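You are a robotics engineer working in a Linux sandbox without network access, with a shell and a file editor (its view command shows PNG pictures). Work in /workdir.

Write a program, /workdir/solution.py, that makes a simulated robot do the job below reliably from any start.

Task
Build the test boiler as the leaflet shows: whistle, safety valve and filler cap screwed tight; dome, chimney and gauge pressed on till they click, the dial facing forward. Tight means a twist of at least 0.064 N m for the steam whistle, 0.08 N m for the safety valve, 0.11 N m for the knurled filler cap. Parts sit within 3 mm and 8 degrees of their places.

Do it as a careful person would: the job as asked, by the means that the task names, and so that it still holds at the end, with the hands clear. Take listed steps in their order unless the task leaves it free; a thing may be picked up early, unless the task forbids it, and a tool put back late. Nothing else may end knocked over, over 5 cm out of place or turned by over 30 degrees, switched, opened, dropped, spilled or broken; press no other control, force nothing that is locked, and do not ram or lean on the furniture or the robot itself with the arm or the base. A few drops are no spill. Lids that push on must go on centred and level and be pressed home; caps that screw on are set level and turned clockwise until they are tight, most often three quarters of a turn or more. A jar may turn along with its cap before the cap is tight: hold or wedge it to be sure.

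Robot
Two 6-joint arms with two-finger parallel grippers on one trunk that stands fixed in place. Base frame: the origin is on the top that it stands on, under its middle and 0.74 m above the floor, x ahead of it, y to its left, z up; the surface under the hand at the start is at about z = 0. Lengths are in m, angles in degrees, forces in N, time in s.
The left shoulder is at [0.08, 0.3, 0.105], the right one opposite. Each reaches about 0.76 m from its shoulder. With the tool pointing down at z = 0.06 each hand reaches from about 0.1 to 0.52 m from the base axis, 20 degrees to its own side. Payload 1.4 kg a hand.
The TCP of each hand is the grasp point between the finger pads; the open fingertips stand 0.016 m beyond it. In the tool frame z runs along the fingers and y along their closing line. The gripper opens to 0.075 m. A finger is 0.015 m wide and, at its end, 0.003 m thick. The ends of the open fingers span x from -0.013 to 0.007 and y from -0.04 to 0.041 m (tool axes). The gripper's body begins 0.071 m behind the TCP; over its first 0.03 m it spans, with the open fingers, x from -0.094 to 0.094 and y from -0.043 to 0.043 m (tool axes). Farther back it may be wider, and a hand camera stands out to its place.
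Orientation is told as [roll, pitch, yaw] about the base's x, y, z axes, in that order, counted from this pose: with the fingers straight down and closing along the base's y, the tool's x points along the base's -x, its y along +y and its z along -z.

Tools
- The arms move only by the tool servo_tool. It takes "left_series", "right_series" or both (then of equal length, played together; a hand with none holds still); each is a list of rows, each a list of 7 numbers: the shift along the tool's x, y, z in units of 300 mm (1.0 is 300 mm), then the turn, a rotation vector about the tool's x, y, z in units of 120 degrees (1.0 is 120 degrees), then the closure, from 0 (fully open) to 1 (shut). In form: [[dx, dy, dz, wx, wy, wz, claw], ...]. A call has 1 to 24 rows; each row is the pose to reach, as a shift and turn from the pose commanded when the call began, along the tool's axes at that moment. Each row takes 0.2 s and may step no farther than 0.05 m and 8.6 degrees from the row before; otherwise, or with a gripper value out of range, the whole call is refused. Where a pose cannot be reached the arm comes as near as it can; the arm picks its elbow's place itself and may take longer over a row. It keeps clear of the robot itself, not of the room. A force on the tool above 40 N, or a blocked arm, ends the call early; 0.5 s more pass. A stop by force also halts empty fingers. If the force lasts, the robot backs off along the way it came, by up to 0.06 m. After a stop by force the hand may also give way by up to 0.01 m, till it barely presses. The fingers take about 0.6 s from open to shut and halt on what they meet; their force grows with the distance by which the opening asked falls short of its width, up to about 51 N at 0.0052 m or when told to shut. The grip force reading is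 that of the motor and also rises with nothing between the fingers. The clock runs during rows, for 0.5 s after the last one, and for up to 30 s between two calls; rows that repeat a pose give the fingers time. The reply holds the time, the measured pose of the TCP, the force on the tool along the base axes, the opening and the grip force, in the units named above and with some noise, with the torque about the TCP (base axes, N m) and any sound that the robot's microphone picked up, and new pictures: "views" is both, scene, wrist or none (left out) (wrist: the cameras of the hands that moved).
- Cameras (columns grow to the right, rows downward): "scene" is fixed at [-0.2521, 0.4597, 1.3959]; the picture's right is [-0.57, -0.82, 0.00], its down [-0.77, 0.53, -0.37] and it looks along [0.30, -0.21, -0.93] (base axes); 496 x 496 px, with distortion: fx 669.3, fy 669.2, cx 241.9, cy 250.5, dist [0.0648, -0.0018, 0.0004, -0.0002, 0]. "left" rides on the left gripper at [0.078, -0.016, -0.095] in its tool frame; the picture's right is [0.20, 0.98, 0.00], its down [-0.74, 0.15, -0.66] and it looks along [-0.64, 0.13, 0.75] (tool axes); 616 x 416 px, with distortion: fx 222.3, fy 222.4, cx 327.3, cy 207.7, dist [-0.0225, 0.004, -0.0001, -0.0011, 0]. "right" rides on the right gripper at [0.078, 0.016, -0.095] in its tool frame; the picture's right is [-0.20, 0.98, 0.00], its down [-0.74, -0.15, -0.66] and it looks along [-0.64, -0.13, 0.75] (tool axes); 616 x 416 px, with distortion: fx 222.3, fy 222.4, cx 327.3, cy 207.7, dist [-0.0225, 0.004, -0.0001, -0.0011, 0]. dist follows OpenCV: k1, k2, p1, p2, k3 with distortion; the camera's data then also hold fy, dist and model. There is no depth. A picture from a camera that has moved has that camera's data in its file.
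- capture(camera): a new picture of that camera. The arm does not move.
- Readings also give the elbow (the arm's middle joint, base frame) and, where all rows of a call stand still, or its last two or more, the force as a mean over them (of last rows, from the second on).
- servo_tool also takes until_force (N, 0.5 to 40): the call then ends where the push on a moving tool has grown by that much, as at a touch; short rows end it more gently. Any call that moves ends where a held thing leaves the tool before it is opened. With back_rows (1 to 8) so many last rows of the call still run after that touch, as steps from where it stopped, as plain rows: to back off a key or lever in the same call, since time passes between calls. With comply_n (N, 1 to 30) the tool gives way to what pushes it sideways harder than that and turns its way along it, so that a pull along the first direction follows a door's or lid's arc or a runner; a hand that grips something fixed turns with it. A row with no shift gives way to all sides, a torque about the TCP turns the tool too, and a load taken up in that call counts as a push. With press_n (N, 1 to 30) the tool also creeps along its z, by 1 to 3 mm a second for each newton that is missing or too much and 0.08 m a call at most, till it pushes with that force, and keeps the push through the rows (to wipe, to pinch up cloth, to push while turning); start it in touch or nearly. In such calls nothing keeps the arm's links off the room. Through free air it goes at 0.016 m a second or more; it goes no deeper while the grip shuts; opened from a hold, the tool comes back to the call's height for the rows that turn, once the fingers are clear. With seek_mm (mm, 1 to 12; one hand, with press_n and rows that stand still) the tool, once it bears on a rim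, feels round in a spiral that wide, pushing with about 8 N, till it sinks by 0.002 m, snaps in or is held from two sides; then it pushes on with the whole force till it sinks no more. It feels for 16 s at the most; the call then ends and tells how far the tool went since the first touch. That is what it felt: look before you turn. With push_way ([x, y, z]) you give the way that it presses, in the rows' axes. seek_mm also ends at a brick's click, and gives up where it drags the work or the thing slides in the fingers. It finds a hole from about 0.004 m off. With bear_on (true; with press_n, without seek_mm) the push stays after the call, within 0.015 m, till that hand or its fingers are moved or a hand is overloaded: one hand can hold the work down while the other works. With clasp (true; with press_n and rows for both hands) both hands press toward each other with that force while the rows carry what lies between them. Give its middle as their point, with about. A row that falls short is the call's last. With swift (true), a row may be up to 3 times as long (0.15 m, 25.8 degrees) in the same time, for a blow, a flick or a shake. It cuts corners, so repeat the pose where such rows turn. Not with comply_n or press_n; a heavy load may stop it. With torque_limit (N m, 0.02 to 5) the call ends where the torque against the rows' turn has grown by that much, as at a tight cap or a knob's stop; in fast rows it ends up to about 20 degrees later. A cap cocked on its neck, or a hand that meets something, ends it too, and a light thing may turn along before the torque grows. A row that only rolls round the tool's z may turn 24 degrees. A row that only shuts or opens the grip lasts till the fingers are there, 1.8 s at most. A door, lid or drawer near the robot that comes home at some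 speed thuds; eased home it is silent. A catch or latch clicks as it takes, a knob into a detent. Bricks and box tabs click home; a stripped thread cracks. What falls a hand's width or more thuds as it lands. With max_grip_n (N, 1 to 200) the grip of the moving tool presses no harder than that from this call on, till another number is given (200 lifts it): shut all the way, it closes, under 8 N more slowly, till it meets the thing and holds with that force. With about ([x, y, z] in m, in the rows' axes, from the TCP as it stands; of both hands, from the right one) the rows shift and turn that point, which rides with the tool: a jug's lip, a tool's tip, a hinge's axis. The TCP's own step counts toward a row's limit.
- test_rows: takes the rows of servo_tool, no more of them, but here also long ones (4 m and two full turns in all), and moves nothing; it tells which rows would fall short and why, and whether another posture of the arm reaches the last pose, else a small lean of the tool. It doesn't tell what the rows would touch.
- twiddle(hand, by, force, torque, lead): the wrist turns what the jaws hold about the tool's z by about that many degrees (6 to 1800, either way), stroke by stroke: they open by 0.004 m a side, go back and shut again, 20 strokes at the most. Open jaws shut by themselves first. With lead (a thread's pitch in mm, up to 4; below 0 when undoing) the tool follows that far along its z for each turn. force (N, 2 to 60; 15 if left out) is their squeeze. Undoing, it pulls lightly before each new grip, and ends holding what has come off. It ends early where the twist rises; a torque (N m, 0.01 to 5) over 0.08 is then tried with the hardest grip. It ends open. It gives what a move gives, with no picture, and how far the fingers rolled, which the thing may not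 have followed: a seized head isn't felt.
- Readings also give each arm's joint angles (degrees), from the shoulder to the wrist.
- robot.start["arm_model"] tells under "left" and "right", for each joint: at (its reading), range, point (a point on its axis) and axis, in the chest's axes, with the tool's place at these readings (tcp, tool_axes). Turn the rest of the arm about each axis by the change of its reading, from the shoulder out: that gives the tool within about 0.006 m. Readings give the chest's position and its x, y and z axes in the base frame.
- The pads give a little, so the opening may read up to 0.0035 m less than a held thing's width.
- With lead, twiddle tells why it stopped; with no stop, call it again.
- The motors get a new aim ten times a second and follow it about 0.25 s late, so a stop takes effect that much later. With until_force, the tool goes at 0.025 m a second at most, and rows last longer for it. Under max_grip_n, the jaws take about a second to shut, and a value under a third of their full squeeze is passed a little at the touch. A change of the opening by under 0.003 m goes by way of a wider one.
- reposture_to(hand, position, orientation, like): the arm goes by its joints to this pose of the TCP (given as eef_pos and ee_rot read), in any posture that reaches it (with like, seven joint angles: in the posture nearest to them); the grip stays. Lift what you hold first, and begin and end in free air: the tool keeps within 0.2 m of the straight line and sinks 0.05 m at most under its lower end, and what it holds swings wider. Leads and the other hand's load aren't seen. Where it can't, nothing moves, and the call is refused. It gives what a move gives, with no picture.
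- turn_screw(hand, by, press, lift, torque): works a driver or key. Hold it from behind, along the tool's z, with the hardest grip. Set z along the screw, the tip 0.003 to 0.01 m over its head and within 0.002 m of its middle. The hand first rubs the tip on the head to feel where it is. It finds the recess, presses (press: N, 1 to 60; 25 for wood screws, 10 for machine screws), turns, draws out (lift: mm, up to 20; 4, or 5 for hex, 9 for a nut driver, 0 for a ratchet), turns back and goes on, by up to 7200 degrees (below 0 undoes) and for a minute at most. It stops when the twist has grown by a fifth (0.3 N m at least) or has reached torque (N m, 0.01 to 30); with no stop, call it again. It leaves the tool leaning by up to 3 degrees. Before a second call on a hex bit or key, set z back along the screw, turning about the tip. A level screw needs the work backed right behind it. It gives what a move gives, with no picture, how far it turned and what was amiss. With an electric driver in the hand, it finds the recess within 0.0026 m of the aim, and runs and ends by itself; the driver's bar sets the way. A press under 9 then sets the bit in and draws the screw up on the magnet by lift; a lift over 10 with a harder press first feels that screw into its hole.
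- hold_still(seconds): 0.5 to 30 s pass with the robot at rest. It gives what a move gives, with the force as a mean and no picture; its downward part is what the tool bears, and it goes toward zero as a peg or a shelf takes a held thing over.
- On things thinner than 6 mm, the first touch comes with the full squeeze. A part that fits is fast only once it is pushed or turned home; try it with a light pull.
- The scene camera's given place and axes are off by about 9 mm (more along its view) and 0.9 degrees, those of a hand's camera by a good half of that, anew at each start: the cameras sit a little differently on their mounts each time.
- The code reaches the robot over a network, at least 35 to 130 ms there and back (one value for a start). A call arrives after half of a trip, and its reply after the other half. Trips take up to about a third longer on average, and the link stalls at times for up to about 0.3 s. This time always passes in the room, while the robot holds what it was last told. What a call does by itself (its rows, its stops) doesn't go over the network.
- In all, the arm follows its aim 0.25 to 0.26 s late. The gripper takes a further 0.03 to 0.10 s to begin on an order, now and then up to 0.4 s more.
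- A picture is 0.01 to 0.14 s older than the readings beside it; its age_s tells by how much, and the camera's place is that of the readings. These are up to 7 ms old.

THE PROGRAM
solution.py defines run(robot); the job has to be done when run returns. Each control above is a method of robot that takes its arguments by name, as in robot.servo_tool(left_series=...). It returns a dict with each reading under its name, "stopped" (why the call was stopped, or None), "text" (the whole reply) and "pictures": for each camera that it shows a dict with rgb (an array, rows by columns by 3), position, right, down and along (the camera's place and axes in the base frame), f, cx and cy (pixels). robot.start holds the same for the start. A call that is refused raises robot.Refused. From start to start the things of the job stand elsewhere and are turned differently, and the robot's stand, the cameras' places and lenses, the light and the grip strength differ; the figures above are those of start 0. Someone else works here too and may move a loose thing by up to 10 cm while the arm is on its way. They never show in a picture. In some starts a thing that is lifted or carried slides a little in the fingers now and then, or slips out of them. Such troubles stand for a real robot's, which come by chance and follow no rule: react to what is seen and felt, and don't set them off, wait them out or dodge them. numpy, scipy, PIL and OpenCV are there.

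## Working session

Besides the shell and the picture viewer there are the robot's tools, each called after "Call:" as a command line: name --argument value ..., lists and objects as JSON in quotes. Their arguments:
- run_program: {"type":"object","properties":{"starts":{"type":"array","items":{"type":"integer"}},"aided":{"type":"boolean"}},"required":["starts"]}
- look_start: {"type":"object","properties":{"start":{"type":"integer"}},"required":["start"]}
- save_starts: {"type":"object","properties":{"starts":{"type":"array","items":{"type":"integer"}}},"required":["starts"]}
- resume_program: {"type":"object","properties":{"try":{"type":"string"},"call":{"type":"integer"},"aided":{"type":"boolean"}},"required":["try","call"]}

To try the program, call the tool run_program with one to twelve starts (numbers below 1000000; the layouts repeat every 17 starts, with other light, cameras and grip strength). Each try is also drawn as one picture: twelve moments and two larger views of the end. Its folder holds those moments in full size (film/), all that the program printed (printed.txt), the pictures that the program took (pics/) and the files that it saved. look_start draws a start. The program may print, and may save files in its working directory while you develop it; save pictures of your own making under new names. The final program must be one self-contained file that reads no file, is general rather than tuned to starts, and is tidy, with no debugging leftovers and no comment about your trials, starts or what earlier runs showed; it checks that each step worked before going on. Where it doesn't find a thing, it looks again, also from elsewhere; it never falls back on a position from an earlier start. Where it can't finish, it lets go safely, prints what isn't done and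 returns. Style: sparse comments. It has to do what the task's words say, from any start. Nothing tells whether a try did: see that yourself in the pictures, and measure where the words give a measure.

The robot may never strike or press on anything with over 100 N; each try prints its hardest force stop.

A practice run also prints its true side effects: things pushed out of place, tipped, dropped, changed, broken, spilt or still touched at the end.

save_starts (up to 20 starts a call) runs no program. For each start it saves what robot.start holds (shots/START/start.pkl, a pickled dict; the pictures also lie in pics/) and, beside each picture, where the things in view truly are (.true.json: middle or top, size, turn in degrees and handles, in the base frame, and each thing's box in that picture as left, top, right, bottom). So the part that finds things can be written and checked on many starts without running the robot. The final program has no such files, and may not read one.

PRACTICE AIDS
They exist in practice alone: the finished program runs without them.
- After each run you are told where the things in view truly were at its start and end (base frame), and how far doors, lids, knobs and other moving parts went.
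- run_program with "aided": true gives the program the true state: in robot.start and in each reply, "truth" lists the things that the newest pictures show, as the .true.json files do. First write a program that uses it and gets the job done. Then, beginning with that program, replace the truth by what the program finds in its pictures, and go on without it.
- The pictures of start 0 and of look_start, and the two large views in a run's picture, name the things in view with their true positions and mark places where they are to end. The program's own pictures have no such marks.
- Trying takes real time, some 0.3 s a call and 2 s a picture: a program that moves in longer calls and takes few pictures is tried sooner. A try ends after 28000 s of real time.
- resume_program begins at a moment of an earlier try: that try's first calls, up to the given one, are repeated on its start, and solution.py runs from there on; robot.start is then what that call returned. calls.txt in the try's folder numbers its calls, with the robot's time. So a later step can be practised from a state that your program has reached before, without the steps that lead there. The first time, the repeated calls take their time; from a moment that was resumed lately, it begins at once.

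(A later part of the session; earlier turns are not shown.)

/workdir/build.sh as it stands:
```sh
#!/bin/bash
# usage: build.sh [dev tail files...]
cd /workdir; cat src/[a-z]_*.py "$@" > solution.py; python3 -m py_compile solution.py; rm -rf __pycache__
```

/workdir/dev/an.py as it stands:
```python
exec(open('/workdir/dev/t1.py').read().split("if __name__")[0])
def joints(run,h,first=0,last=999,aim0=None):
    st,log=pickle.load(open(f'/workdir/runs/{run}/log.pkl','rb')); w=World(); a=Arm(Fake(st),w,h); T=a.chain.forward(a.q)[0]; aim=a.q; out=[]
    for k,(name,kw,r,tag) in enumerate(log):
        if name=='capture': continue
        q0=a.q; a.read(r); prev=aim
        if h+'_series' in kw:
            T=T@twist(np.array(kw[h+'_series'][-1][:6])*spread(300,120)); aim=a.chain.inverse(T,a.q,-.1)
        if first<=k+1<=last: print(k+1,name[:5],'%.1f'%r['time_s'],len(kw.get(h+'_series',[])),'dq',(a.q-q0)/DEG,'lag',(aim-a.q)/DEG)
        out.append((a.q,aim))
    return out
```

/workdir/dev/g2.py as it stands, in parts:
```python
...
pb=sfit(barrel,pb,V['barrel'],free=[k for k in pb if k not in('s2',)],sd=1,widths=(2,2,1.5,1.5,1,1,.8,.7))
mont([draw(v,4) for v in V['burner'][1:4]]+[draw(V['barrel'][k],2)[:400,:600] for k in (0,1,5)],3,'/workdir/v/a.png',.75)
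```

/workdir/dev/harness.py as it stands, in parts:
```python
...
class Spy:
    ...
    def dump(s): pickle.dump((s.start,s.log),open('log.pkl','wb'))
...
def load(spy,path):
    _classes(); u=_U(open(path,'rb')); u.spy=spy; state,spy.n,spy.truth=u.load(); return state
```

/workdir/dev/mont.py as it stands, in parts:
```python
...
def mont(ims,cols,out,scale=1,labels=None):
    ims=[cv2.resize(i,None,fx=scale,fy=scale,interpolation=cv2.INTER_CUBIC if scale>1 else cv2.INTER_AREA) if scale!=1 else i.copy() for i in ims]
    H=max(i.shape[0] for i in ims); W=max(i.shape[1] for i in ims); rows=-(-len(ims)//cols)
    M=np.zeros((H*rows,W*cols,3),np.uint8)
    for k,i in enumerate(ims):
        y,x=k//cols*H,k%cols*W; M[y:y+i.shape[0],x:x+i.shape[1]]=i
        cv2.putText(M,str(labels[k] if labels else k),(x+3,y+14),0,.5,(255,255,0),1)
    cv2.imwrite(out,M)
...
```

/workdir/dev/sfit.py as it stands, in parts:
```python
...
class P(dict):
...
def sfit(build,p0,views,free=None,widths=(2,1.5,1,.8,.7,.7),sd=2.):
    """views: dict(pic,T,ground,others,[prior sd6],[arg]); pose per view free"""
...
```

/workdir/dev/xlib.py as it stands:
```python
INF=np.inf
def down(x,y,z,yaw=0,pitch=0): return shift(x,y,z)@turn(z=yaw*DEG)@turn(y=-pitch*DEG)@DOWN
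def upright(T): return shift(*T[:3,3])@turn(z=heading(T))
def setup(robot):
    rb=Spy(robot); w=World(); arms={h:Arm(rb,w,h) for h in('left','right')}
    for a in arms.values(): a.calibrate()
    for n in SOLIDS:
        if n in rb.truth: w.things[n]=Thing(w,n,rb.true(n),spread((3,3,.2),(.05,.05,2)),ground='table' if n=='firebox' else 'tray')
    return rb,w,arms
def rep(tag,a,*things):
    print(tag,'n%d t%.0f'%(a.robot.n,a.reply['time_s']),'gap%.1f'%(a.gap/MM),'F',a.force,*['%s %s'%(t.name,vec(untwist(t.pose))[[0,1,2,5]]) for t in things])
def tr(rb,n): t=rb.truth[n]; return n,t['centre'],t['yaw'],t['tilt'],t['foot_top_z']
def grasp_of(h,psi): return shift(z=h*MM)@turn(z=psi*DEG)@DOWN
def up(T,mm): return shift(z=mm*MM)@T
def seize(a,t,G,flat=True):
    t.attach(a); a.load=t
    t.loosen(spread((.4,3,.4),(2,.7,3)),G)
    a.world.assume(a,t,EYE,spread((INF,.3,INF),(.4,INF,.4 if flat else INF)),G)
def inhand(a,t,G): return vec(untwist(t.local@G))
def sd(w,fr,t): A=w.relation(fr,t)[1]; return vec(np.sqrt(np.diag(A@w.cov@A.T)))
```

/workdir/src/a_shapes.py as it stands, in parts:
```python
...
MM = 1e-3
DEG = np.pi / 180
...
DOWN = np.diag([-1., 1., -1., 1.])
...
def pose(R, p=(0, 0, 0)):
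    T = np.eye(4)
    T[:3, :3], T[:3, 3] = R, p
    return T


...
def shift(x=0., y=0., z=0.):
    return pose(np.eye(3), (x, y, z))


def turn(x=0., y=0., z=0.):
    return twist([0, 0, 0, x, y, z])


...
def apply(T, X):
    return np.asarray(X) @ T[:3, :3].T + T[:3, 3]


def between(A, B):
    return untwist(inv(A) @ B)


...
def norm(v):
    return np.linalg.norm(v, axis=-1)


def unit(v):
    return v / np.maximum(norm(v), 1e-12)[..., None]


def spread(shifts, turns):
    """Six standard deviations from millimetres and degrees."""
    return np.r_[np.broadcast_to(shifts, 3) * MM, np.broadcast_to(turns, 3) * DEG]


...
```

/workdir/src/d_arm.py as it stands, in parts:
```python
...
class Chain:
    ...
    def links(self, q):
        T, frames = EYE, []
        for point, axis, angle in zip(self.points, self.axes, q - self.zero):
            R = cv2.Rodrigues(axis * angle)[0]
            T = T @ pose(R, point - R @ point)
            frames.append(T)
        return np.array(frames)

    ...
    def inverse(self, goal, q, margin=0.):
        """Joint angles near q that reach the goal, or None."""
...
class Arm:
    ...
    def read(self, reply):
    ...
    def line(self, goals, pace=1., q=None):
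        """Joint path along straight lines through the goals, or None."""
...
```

```bash
cd /workdir; cat > dev/g3.py <<'E'
exec(open('/workdir/dev/sfit.py').read())
import re
out=pickle.load(open('/workdir/runs/012_start0/reach.pkl','rb')); st=pickle.load(open('/workdir/shots/0/start.pkl','rb')); K={h:Chain(st,h) for h in('left','right')}
D=[]
for h,az,z,roll,pitch,Ts,text in out:
    m=re.search(r'\(row (\d+): ([^;]*); short by ([\d.]+) m and ([\d.]+)',text)
    if not m: print('none',h,az,z,roll,pitch); continue
    k=int(m[1])-1; why=m[2]; sh=float(m[3]); q=np.array([0,10,100,70,90,0])*DEG
    for T in Ts[:k]:
        q2=K[h].inverse(T,q,-.3); q=q if q2 is None else q2
    D.append((h,az,z,roll,pitch,(.2-(k-1)*.008+sh),why,q,Ts[max(k-1,0)],k))
pickle.dump(D,open('/tmp/D.pkl','wb'))
import collections; print(collections.Counter(d[6] for d in D))
for d in sorted([d for d in D if 'body' in d[6] and d[4]==0],key=lambda d:(d[0],round(d[3]/25),d[2])): print(d[0][0],'az%4.0f z%3.0f roll%4.0f r%4.0f'%(d[1],d[2]*1e3,d[3],d[5]*1e3),end=' | ')
print()
for d in [d for d in D if 'body' not in d[6] and 'joint' not in d[6]]: print(d[:7])
print(np.array([d[7]/DEG for d in D if 'joint 4' in d[6]])[:8])
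E
python3 dev/g3.py
```

```text
Counter({"the arm would meet the robot's body": 125, 'joint 4 at its end (1 is at the shoulder)': 25})
l az   4 z 51 roll -88 r 130 | l az -81 z 83 roll -90 r 119 | l az  28 z 24 roll -73 r 127 | l az  22 z 55 roll -80 r 130 | l az  -8 z 77 roll -83 r 121 | l az  27 z 79 roll -64 r 117 | l az -87 z 86 roll -63 r 114 | l az  -5 z 98 roll -81 r 113 | l az -27 z114 roll -76 r 109 | l az  14 z115 roll -74 r 109 | l az  30 z116 roll -82 r 109 | l az -58 z126 roll -63 r 106 | l az -55 z 18 roll -46 r 147 | l az  -9 z 38 roll -49 r 110 | l az   2 z 53 roll -52 r 114 | l az  38 z 83 roll -50 r 106 | l az  55 z 90 roll -43 r 100 | l az  45 z101 roll -53 r 105 | l az  -5 z105 roll -55 r 106 | l az  40 z 39 roll -27 r 155 | l az  18 z 41 roll -23 r 157 | l az -86 z 46 roll -19 r 211 | l az -78 z 71 roll -35 r 140 | l az  -5 z 87 roll -17 r 117 | l az  23 z110 roll -15 r  97 | l az -72 z119 roll -23 r  82 | l az  18 z136 roll -31 r  84 | l az  62 z 37 roll   2 r 155 | l az -67 z 50 roll  -1 r 155 | l az -63 z 62 roll   9 r 126 | l az  38 z 65 roll  10 r 122 | l az -93 z 92 roll  -9 r 215 | l az -67 z 93 roll -11 r 116 | l az -36 z105 roll  -0 r 101 | l az -28 z111 roll -10 r 101 | l az   6 z116 roll   5 r  75 | l az -95 z124 roll   8 r 205 | l az -38 z 23 roll  31 r  86 | l az -28 z 30 roll  29 r  86 | l az  66 z 40 roll  25 r 130 | l az  50 z 45 roll  14 r 126 | l az -86 z 54 roll  17 r 111 | l az  52 z 76 roll  20 r  76 | l az  61 z109 roll  19 r  76 | l az  26 z109 roll  23 r  80 | l az   6 z128 roll  25 r  80 | l az -94 z 42 roll  38 r 141 | l az  -8 z 46 roll  61 r 121 | l az -65 z 53 roll  55 r 115 | l az   7 z 70 roll  39 r  94 | l az -13 z 89 roll  56 r 109 | l az  62 z130 roll  38 r  90 | l az  42 z 22 roll  72 r 130 | l az  64 z 81 roll  74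 r 121 | l az  21 z120 roll  67 r 109 | l az -95 z132 roll  63 r 105 | l az -64 z 35 roll 106 r 153 | l az -53 z 38 roll 103 r 139 | l az  60 z 44 roll 107 r 151 | l az -84 z 45 roll 108 r 163 | l az -97 z 87 roll 104 r 124 | l az -39 z 95 roll  94 r 117 | l az  29 z102 roll  92 r 114 | l az  64 z109 roll  98 r 114 | r az  70 z 25 roll -94 r 162 | r az  35 z 49 roll-102 r 135 | r az -62 z 48 roll -74 r 143 | r az   1 z 69 roll -84 r 127 | r az   8 z 87 roll -65 r 115 | r az -42 z 90 roll -82 r 118 | r az  86 z 60 roll -54 r 145 | r az  85 z 69 roll -38 r 131 | r az  94 z 30 roll   5 r 241 | r az -22 z 34 roll  -4 r 155 | r az -38 z 47 roll  -1 r 154 | r az -68 z 72 roll  -1 r 135 | r az  77 z 77 roll   8 r 136 | r az  63 z102 roll   7 r 110 | r az  66 z 56 roll  24 r 149 | r az -10 z 68 roll  14 r 144 | r az -40 z 64 roll  42 r 117 | r az  15 z 75 roll  41 r 108 | r az  81 z 78 roll  68 r 119 | r az -23 z 85 roll  63 r 115 | r az -67 z121 roll  73 r 109 | r az  59 z 58 roll 101 r 142 | 
[[ 29.59 -26.07 118.22  87.86  90.   -61.69]
 [ 35.15 -33.36 125.77  87.59  90.   -12.86]
 [-79.47 -25.72 117.66  88.08  90.    36.71]
 [-12.96 -12.93 115.8   88.01  88.21 -38.73]
 [-20.52 -25.78 117.62  88.17  90.   -60.55]
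 [-12.38 -25.21 117.04  88.18  90.    46.08]
 [ 80.8  -25.38 117.36  88.03  90.   -15.51]
 [ 69.2  -33.43 125.35  88.09  90.   -15.56]]
```

```bash
cd /workdir; cat > dev/x4.py <<'E'
def run(robot):
    out=[]; r=robot.start; rng=np.random.default_rng(int(r['left_eef_pos'][0]*1e4))
    for h,sg in(('left',1),('right',-1)):
        T0=pose(Rotation.from_euler('xyz',r[h+'_ee_rot'],degrees=True).as_matrix(),r[h+'_eef_pos'])@DOWN; K=Chain(r,h)
        for k in range(520):
            az=rng.uniform(-65,75)*sg; z=rng.uniform(.012,.17); roll=rng.uniform(-112,112); pitch=rng.choice([0,rng.uniform(-35,35)])
            if k<400:
                Ts=[shift(.06,.3*sg)@turn(z=az*DEG)@shift(rad,0,z)@turn(y=-pitch*DEG)@turn(z=roll*DEG)@DOWN for rad in np.linspace(.21,.05,21)]
            else:
                y=rng.uniform(-.12,.12); az=-sg*70; pitch=abs(pitch); z*=1.2
                Ts=[shift(x,y,z)@turn(z=az*DEG)@turn(y=-pitch*DEG)@turn(z=roll*DEG)@DOWN for x in np.linspace(.2,.0,21)]
            Ts=[shift(.06,.3*sg)@turn(z=az*DEG/2)@shift(.25,0,.12)@turn(z=roll*DEG/2)@DOWN]+Ts
            if K.inverse(Ts[1],np.array([-az,10,100,70,90,-roll])*DEG) is None: continue
            res=robot.test_rows(**{h+'_series':[[*map(float,between(T0,T)/spread(300,120)),0.] for T in Ts]})
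            out.append((h,az,z,roll,pitch,Ts,res['text'],k<400))
    pickle.dump(out,open('reach.pkl','wb')); print(len(out))
E
./build.sh dev/harness.py dev/xlib.py dev/x4.py
```

```text
(no output)
```

Call:
run_program --starts '[0,5]' --aided true

```text
start 0: the program ran to its end; ended at 58 s after 860 calls; force stops 0; side effects: none; picture: runs/013_start0/film.png
truly, at the start (base frame, m): ceramic burner middle [0.133, 0.445, 0.012], turned -90.0 degrees; copper boiler barrel middle [0.207, 0.495, 0.042], turned -90.0 degrees; steam whistle middle [0.141, -0.021, 0.024], turned -95.0 degrees; safety valve middle [0.136, -0.087, 0.02], turned -95.0 degrees; knurled filler cap middle [0.131, -0.153, 0.014], turned -95.0 degrees; brass steam dome middle [0.217, -0.027, 0.018], turned -95.0 degrees; black chimney middle [0.211, -0.093, 0.04], turned -95.0 degrees; pressure gauge middle [0.206, -0.159, 0.027], turned -95.0 degrees; boiler leaflet middle [0.427, 0.205, 0.133], turned -90.0 degrees; boiler firebox middle [0.185, 0.195, 0.03], turned -90.0 degrees; shallow cream tray middle [0.175, 0.495, 0.007], turned -90.0 degrees; shallow white tray middle [0.174, -0.09, 0.007], turned -95.0 degrees; yellow duster middle [0.562, 0.524, 0.019], its own corners [[0.654, 0.587, 0.015], [0.647, 0.48, 0.003], [0.454, 0.465, 0.005], [0.603, 0.625, 0.015]], 30% lying open; blue sock middle [0.4, 0.669, 0.003], its own corners (two of the hem, then the upper outer ends) [[0.219, 0.713, 0.006], [0.394, 0.585, 0.002], [0.594, 0.684, 0.003], [0.557, 0.75, 0.006]], the middle of its top edge [0.372, 0.681, 0.002], 100% lying open
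truly, at the end (base frame, m): ceramic burner middle [0.133, 0.445, 0.012], turned -90.0 degrees; copper boiler barrel middle [0.207, 0.495, 0.042], turned -90.0 degrees; steam whistle middle [0.141, -0.021, 0.024], turned -95.0 degrees; safety valve middle [0.136, -0.087, 0.02], turned -95.0 degrees; knurled filler cap middle [0.131, -0.153, 0.014], turned -95.0 degrees; brass steam dome middle [0.217, -0.027, 0.018], turned -95.0 degrees; black chimney middle [0.211, -0.093, 0.04], turned -95.0 degrees; pressure gauge middle [0.206, -0.159, 0.027], turned -95.0 degrees; boiler leaflet middle [0.427, 0.205, 0.133], turned -90.0 degrees; boiler firebox middle [0.185, 0.195, 0.03], turned -90.0 degrees; shallow cream tray middle [0.175, 0.495, 0.007], turned -90.0 degrees; shallow white tray middle [0.174, -0.09, 0.007], turned -95.0 degrees; yellow duster middle [0.562, 0.524, 0.019], its own corners [[0.654, 0.587, 0.015], [0.647, 0.48, 0.003], [0.454, 0.465, 0.005], [0.603, 0.625, 0.015]], 30% lying open; blue sock middle [0.4, 0.669, 0.003], its own corners (two of the hem, then the upper outer ends) [[0.219, 0.713, 0.006], [0.394, 0.585, 0.002], [0.594, 0.684, 0.003], [0.557, 0.75, 0.006]], the middle of its top edge [0.372, 0.681, 0.002], 100% lying open
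860

start 5: the program ran to its end; ended at 44 s after 820 calls; force stops 0; side effects: none; picture: runs/013_start5/film.png
truly, at the start (base frame, m): ceramic burner middle [0.135, 0.043, 0.012], turned -92.0 degrees; copper boiler barrel middle [0.211, 0.09, 0.042], turned -92.0 degrees; steam whistle middle [0.167, -0.429, 0.024], turned -112.0 degrees; safety valve middle [0.142, -0.49, 0.02], turned -112.0 degrees; knurled filler cap middle [0.118, -0.551, 0.014], turned -112.0 degrees; brass steam dome middle [0.238, -0.457, 0.018], turned -112.0 degrees; black chimney middle [0.213, -0.518, 0.04], turned -112.0 degrees; pressure gauge middle [0.188, -0.58, 0.027], turned -112.0 degrees; blue sock middle [0.4, 0.269, 0.003], its own corners (two of the hem, then the upper outer ends) [[0.219, 0.313, 0.006], [0.394, 0.185, 0.002], [0.594, 0.284, 0.003], [0.557, 0.35, 0.006]], the middle of its top edge [0.372, 0.281, 0.002], 100% lying open; blue sock middle [0.4, 0.386, 0.003], its own corners (two of the hem, then the upper outer ends) [[0.219, 0.43, 0.006], [0.394, 0.302, 0.002], [0.594, 0.401, 0.003], [0.557, 0.467, 0.006]], the middle of its top edge [0.372, 0.398, 0.002], 100% lying open; shallow white tray middle [0.178, -0.504, 0.007], turned -112.0 degrees; yellow duster middle [0.562, 0.124, 0.019], its own corners [[0.654, 0.187, 0.015], [0.647, 0.08, 0.003], [0.454, 0.065, 0.005], [0.603, 0.225, 0.015]], 30% lying open; shallow cream tray middle [0.179, 0.092, 0.007], turned -92.0 degrees; boiler firebox middle [0.185, -0.205, 0.03], turned -90.0 degrees
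truly, at the end (base frame, m): ceramic burner middle [0.135, 0.043, 0.012], turned -92.0 degrees; copper boiler barrel middle [0.211, 0.09, 0.042], turned -92.0 degrees; steam whistle middle [0.167, -0.429, 0.024], turned -112.0 degrees; safety valve middle [0.142, -0.49, 0.02], turned -112.0 degrees; knurled filler cap middle [0.118, -0.551, 0.014], turned -112.0 degrees; brass steam dome middle [0.238, -0.457, 0.018], turned -112.0 degrees; black chimney middle [0.213, -0.518, 0.04], turned -112.0 degrees; pressure gauge middle [0.188, -0.58, 0.027], turned -112.0 degrees; blue sock middle [0.4, 0.269, 0.003], its own corners (two of the hem, then the upper outer ends) [[0.219, 0.313, 0.006], [0.394, 0.185, 0.002], [0.594, 0.284, 0.003], [0.557, 0.35, 0.006]], the middle of its top edge [0.372, 0.281, 0.002], 100% lying open; blue sock middle [0.4, 0.386, 0.003], its own corners (two of the hem, then the upper outer ends) [[0.219, 0.43, 0.006], [0.394, 0.302, 0.002], [0.594, 0.401, 0.003], [0.557, 0.467, 0.006]], the middle of its top edge [0.372, 0.398, 0.002], 100% lying open; shallow white tray middle [0.178, -0.504, 0.007], turned -112.0 degrees; yellow duster middle [0.562, 0.124, 0.019], its own corners [[0.654, 0.187, 0.015], [0.647, 0.08, 0.003], [0.454, 0.065, 0.005], [0.603, 0.225, 0.015]], 30% lying open; shallow cream tray middle [0.179, 0.092, 0.007], turned -92.0 degrees; boiler firebox middle [0.185, -0.205, 0.03], turned -90.0 degrees
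820
```

```bash
cd /workdir; cat > dev/g3.py <<'E'
exec(open('/workdir/dev/sfit.py').read())
import re,collections
D=[]
for s in (0,5):
  out=pickle.load(open(f'/workdir/runs/013_start{s}/reach.pkl','rb')); st=pickle.load(open(f'/workdir/shots/{s}/start.pkl','rb')); K={h:Chain(st,h) for h in('left','right')}
  for h,az,z,roll,pitch,Ts,text,near in out:
    m=re.search(r'\(row (\d+): ([^;]*); short by ([\d.]+) m and ([\d.]+)',text)
    if not m: T=Ts[-1]; why='free'; k=22
    else:
        k=int(m[1])-1; why=m[2]; sh=float(m[3])
        if k<2: continue
        u=unit(Ts[k-1][:3,3]-Ts[k][:3,3]); T=shift(*(u*min(sh,.01)))@Ts[k]
    q=K[h].inverse(T,np.array([-az,-10,130,50,90,-roll])*DEG,-.3)
    if q is None: continue
    D.append(dict(s=s,h=h,why=why,T=T,q=q,near=near,L=K[h].links(q),pts=K[h].points,zero=K[h].zero,roll=roll,pitch=pitch,az=az))
pickle.dump(D,open('/tmp/D.pkl','wb')); print(collections.Counter((d['s'],d['near'],d['why'][:32]) for d in D))
ims=[]
for s in(0,5):
  for h in('left','right'):
    im=np.full((300,480,3),255,np.uint8)
    for d in D:
        if d['s']==s and d['h']==h and d['near'] and d['pitch']==0 and 'body' in d['why']:
            p=d['T'][:3,3]; r=np.hypot(p[0]-.06,abs(p[1])-.3); c=cv2.applyColorMap(np.uint8([[np.clip((r-.07)/.09,0,1)*255]]),cv2.COLORMAP_JET)[0,0].tolist()
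            cv2.putText(im,'%d'%(r*1e3),(int(225+d['roll']*1.9),int(295-p[2]*1700)),0,.33,c)
    ims.append(im)
mont(ims,2,'/workdir/v/a.png',labels=['A left','A right','B left','B right'])
E
python3 dev/g3.py
```

```text
Counter({(0, True, "the arm would meet the robot's b"): 547, (5, True, "the arm would meet the robot's b"): 514, (0, True, 'joint 4 at its end (1 is at the '): 125, (5, True, 'joint 4 at its end (1 is at the '): 121, (0, False, "the arm would meet the robot's b"): 108, (5, False, "the arm would meet the robot's b"): 101, (0, False, 'free'): 21, (5, False, 'free'): 19, (0, False, 'joint 6 at its end (1 is at the '): 4, (0, False, 'joint 4 at its end (1 is at the '): 1, (5, True, "the arm can't take that pose fro"): 1, (5, False, 'joint 4 at its end (1 is at the '): 1, (5, False, 'joint 6 at its end (1 is at the '): 1})
```

View /workdir/v/a.png

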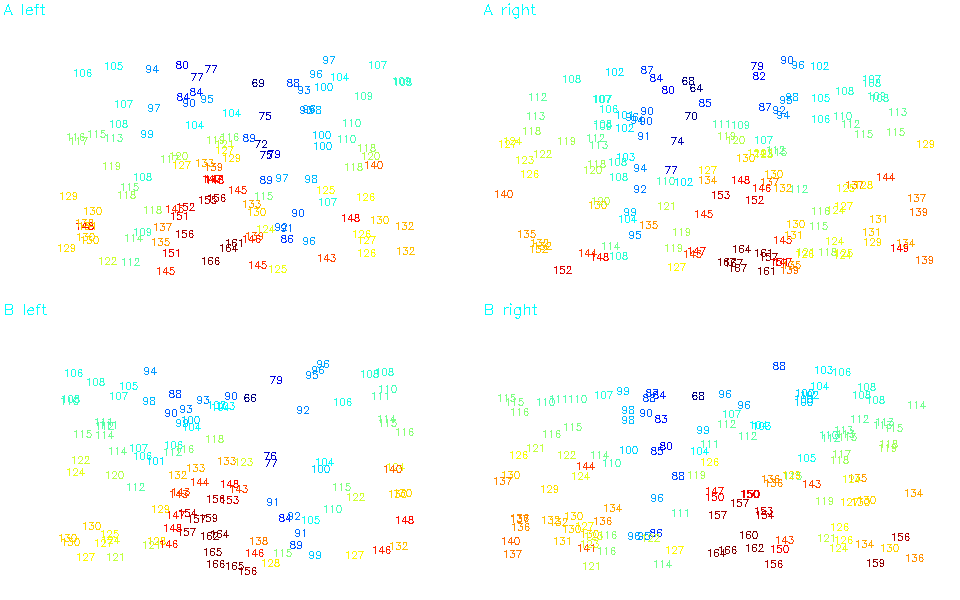

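```bash
cd /workdir; cat > dev/g4.py <<'E'
exec(open('/workdir/dev/sfit.py').read())
from scipy.optimize import least_squares
D=pickle.load(open('/tmp/D.pkl','rb')); N=[d for d in D if d['near'] and 'take' not in d['why']]
def prep(N):
    T=np.array([d['T'] for d in N]); sg=np.array([1 if d['h']=='left' else -1 for d in N])
    sh=np.array([apply(d['L'][0],d['pts'][1]) for d in N]); el=np.array([apply(d['L'][1],d['pts'][2]) for d in N]); ba=np.array([d['pts'][0]*[1,1,0] for d in N])
    return T,sg,sh,el,ba,np.array(['body' in d['why'] for d in N])
T,sg,sh,el,ba,hit=prep(N)
def seg(P,a,b):
    ab=(b-a)[:,None]; t=np.clip(((P-a[:,None])*ab).sum(2)/(ab*ab).sum(2),0,1); return norm(P-a[:,None]-t[...,None]*ab)
def hand(S,T,sg): return np.einsum('nij,nkj->nki',T[:,:3,:3],S[None,:,:3]*np.c_[sg*0+1,sg,sg*0+1][:,None])+T[:,None,:3,3]
def dist(x,full=False):
    x=x*MM; S=x[8:].reshape(-1,4); P=hand(S,T,sg); side=unit(np.cross([0,0,1],sh-ba))
    d=np.stack([seg(P,sh-side*x[6],sh+side*x[6])-x[0], seg(P,sh,el)-x[1], seg(P,ba,ba+[0,0,x[3]])-x[2], seg(P,ba+[0,-x[7],x[5]],ba+[0,x[7],x[5]])-x[4]],2)-S[None,:,3:4]
    return d/MM if full else d.reshape(len(T),-1).min(1)/MM
x0=np.r_[40,30,45,60,45,10,15,40, [78,-16,-95,22],[40,-8,-95,15],[-44,0,-100,35],[-44,45,-78,15],[-44,-45,-78,15],[0,40,0,10],[0,-40,0,10],[-20,55,-55,12],[-20,-55,-55,12]].astype(float)
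best=None; rng=np.random.default_rng(0)
for k in range(8):
    f=lambda x: np.r_[np.where(hit,d:=dist(x),np.minimum(d,0)),(x-x0)*.08]
    r=least_squares(f,(x0 if best is None else best.x)+rng.normal(0,6*(k>0),len(x0)),loss='soft_l1',f_scale=2,max_nfev=40)
    if best is None or r.cost<best.cost: best=r
d=dist(best.x); print(best.x[:8].round(),best.x[8:].reshape(-1,4).round(),np.percentile(d[hit],[1,5,50,95,99,100]))
F=dist(best.x,True)[hit]; k=F.reshape(len(F),-1).argmin(1); print(np.bincount(k,minlength=F[0].size).reshape(-1,4))
S=best.x[8:].reshape(-1,4)*MM
for s in(0,5):
    M=[d for d in D if not d['near'] and d['s']==s]; T2,sg2,_,_,_,h2=prep(M); P=hand(S,T2,sg2)
    def g(x): return np.minimum(norm(P[...,:2]-x[:2]*MM)-x[2]*MM-S[:,3],np.maximum(norm(P[...,:2]-x[:2]*MM)-x[3]*MM,P[...,2]-x[4]*MM)-S[:,3]).min(1)/MM
    r=least_squares(lambda x:np.where(h2,g(x),np.minimum(g(x),0)),[0,0,40,60,40.],loss='soft_l1',f_scale=3); print(s,r.x,np.percentile(g(r.x)[h2],[1,5,50,95,99]))
E
python3 dev/g4.py
```

```text
[33. 51. 37. 78. 46. 41. 12. 71.] [[  85.  -20. -144.   17.]
 [  55.   -9. -135.    7.]
 [ -28.   -6. -100.   31.]
 [ -58.   44.  -66.   20.]
 [ -39.  -68.  -93.   -6.]
 [   1.   40.   -1.    6.]
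 [   5.  -39.    5.    3.]
 [  -7.   50.  -61.   16.]
 [  -8.  -39.  -58.   24.]] [-11.44  -4.29  -0.     3.95   7.17  17.33]
[[  0 321   0   0]
 [  0   2   0   0]
 [  0   3   0   0]
 [  0  13   0   7]
 [  0   5   0   2]
 [  0 144   0  60]
 [  0  93   0  36]
 [  0 173   0  16]
 [  0 173   0  13]]
0 [26.59  3.76  7.42 44.66 47.04] [-21.14 -15.91   0.01  33.54  44.8 ]
5 [ 34.    10.38   9.94 123.24  19.56] [-24.72 -23.02   0.71  21.31  37.21]
```

```bash
cd /workdir; cat > dev/g5.py <<'E'
exec(open('/workdir/dev/g4.py').read().split('def dist')[0])
def balls(x):
    c=x[4:8]; S=[c]+[[a,s*b,z,r] for a,b,z,r in x[8:].reshape(-1,4) for s in(1,-1)]; return np.array(S)*MM
def dist(x,full=False):
    S=balls(x); P=hand(S,T,sg)
    d=np.stack([seg(P,sh,el)-.05, seg(P,ba,ba+[0,0,x[1]*MM])-x[0]*MM, norm(P-(ba+np.c_[0*sg,sg*0,sg*0+x[3]*MM])[:,None])-x[2]*MM],2)-S[None,:,3:4]
    return d/MM if full else d.reshape(len(T),-1).min(1)/MM
x0=np.r_[45,40,60,30, [85,-20,-144,18],[0,40,0,6],[-7,45,-60,20],[-50,45,-70,18],[-30,0,-100,30]].astype(float)
best=None; rng=np.random.default_rng(0)
for k in range(10):
    f=lambda x: np.r_[np.where(hit,d:=dist(x),np.minimum(d,0)),(x-x0)*.1]
    r=least_squares(f,(x0 if best is None else best.x)+rng.normal(0,6*(k>0),len(x0)),loss='soft_l1',f_scale=3,max_nfev=40)
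    if best is None or r.cost<best.cost: best=r
d=dist(best.x); print(best.x[:4].round(),best.x[4:].reshape(-1,4).round(),np.percentile(d[hit],[1,5,50,95,99,100]))
F=dist(best.x,True)[hit]; k=F.reshape(len(F),-1).argmin(1); print(np.bincount(k,minlength=F[0].size).reshape(-1,3).T)
for i in np.argsort(-d*hit)[:8]: print(N[i]['h'],'az %.0f roll %.0f pitch %.0f'%(N[i]['az'],N[i]['roll'],N[i]['pitch']),N[i]['T'][:3,3]*1e3,d[i].round())
im=np.full((560,1120,3),255,np.uint8)
for d in D:
    if not d['near'] and 'body' in d['why']:
        p=d['T'][:3,3]; cv2.putText(im,'%d/%d'%(p[2]*1e3,d['roll']),(int(260+560*(d['h']=='right')-p[1]*2100),int(540-p[0]*2500)),0,.3,(255,0,0) if d['s'] else (0,0,255))
for x in(0,.1,.2): cv2.line(im,(0,int(540-x*2500)),(1120,int(540-x*2500)),(200,200,200))
cv2.imwrite('/workdir/v/a.png',im)
E
python3 dev/g5.py
```

```text
[  50.   44.  597. -584.] [[  84.  -20. -142.   18.]
 [   3.   38.    9.    4.]
 [   1.   55.  -62.    9.]
 [   1.  -45.  -31.    7.]
 [ -41.  -17.  -62.   45.]] [-13.62  -4.56   0.02   6.69  22.59  39.47]
[[346 113  77 129 110  58  78  20  36]
 [  0   2   1   0   0   0   0   0   0]
 [  0  44  47   0   0   0   0   0   0]]
right az -54 roll -41 pitch -17 [ 136.67 -406.22   61.29] 39.0
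left az 75 roll 33 pitch -30 [ 97.29 434.94  51.59] 37.0
right az -56 roll -26 pitch -32 [ 124.83 -396.19   65.47] 35.0
left az 38 roll 27 pitch -35 [146.27 368.25  51.94] 31.0
left az 60 roll 36 pitch 2 [126.27 414.16  62.61] 30.0
right az 63 roll 51 pitch 0 [ 124.92 -172.59   63.48] 29.0
left az -52 roll -80 pitch -18 [142.06 194.07  49.1 ] 24.0
left az 67 roll 61 pitch 0 [117.64 436.31  43.19] 24.0
```

View /workdir/v/a.png

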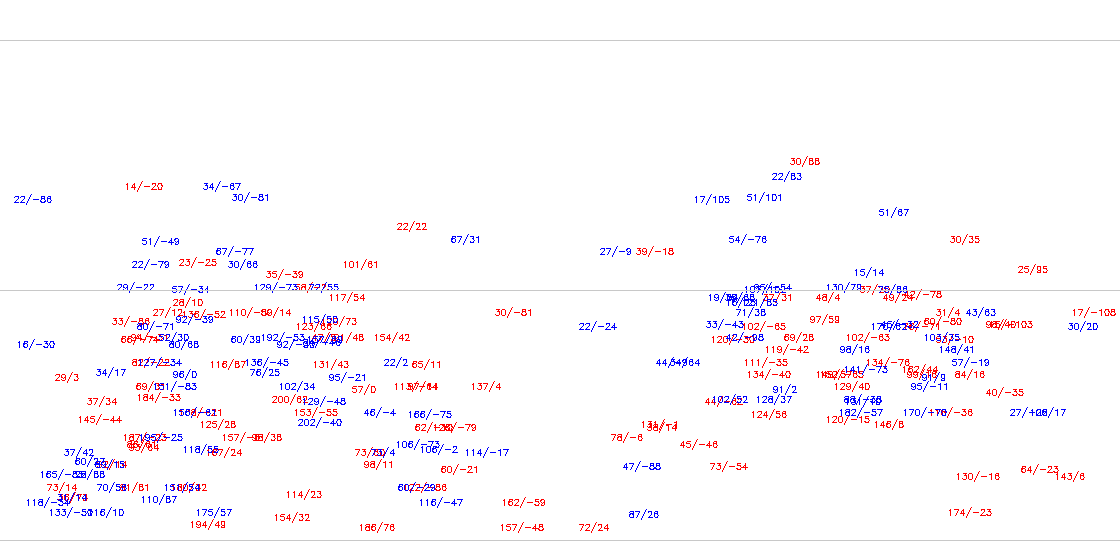

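```bash
cd /workdir; cat > dev/g5.py <<'E'
exec(open('/workdir/dev/g4.py').read().split('def dist')[0])
N=[d for d in D if 'take' not in d['why']]; T,sg,sh,el,ba,hit=prep(N); near=np.array([d['near'] for d in N]); Z=np.zeros((len(N),3))
def dist(x,full=False):
    x=x*MM; S=x[10:].reshape(-1,4); P=hand(S,T,sg)
    d=np.stack([seg(P,sh,el)-.05, seg(P,ba+[0,-x[0],x[1]],ba+[0,x[0],x[1]])-x[2], seg(P,Z+[x[3],x[4],0],Z+[x[5],x[6],.3])-x[7], norm(P-[x[3],x[4],x[8]])-x[9]],2)-S[None,:,3:4]
    return d/MM if full else d.reshape(len(T),-1).min(1)/MM
x0=np.r_[71,41,46,0,0,0,0,30,20,60,[85,-20,-144,18],[-28,-6,-100,32],[-58,44,-66,20],[-58,-44,-66,20],[1,40,0,6],[3,-40,3,4],[-7,50,-61,17],[-8,-45,-58,20]].astype(float)
best=None; rng=np.random.default_rng(0)
for k in range(8):
    f=lambda x: np.r_[np.where(hit,d:=dist(x),np.minimum(d,0)),(x-x0)*.1]
    r=least_squares(f,(x0 if best is None else best.x)+rng.normal(0,6*(k>0),len(x0)),loss='soft_l1',f_scale=3,max_nfev=40)
    if best is None or r.cost<best.cost: best=r
x=best.x.round(); d=dist(x); print(x[:10],x[10:].reshape(-1,4).tolist(),[np.percentile(d[hit&m],[0,1,5,50,95,99,100]) for m in(near,~near)])
F=dist(best.x,True)[hit]; k=F.reshape(len(F),-1).argmin(1); print(np.bincount(k,minlength=F[0].size).reshape(-1,4).T)
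E
python3 dev/g5.py
```

```text
[ 73.  42.  45.  21.  -2. -72.   2.  28.  48.  37.] [[85.0, -20.0, -142.0, 17.0], [-34.0, -5.0, -177.0, 33.0], [-53.0, 25.0, -59.0, 39.0], [-69.0, -40.0, -66.0, 25.0], [4.0, 41.0, -1.0, 3.0], [3.0, -38.0, 3.0, 5.0], [-4.0, 52.0, -62.0, 14.0], [-8.0, -40.0, -57.0, 24.0]] [array([-24.64, -10.38,  -4.29,   0.23,   4.15,   6.82,  12.93]), array([-12.99, -10.81,  -6.24,   1.07,   9.55,  13.64,  33.62])]
[[329   4  26   4 138  94 163 166]
 [  1   0  17   7  51  37  13  16]
 [ 59   6   4  44   1  10   1  28]
 [  0   0   3  11   5  18   0  14]]
```

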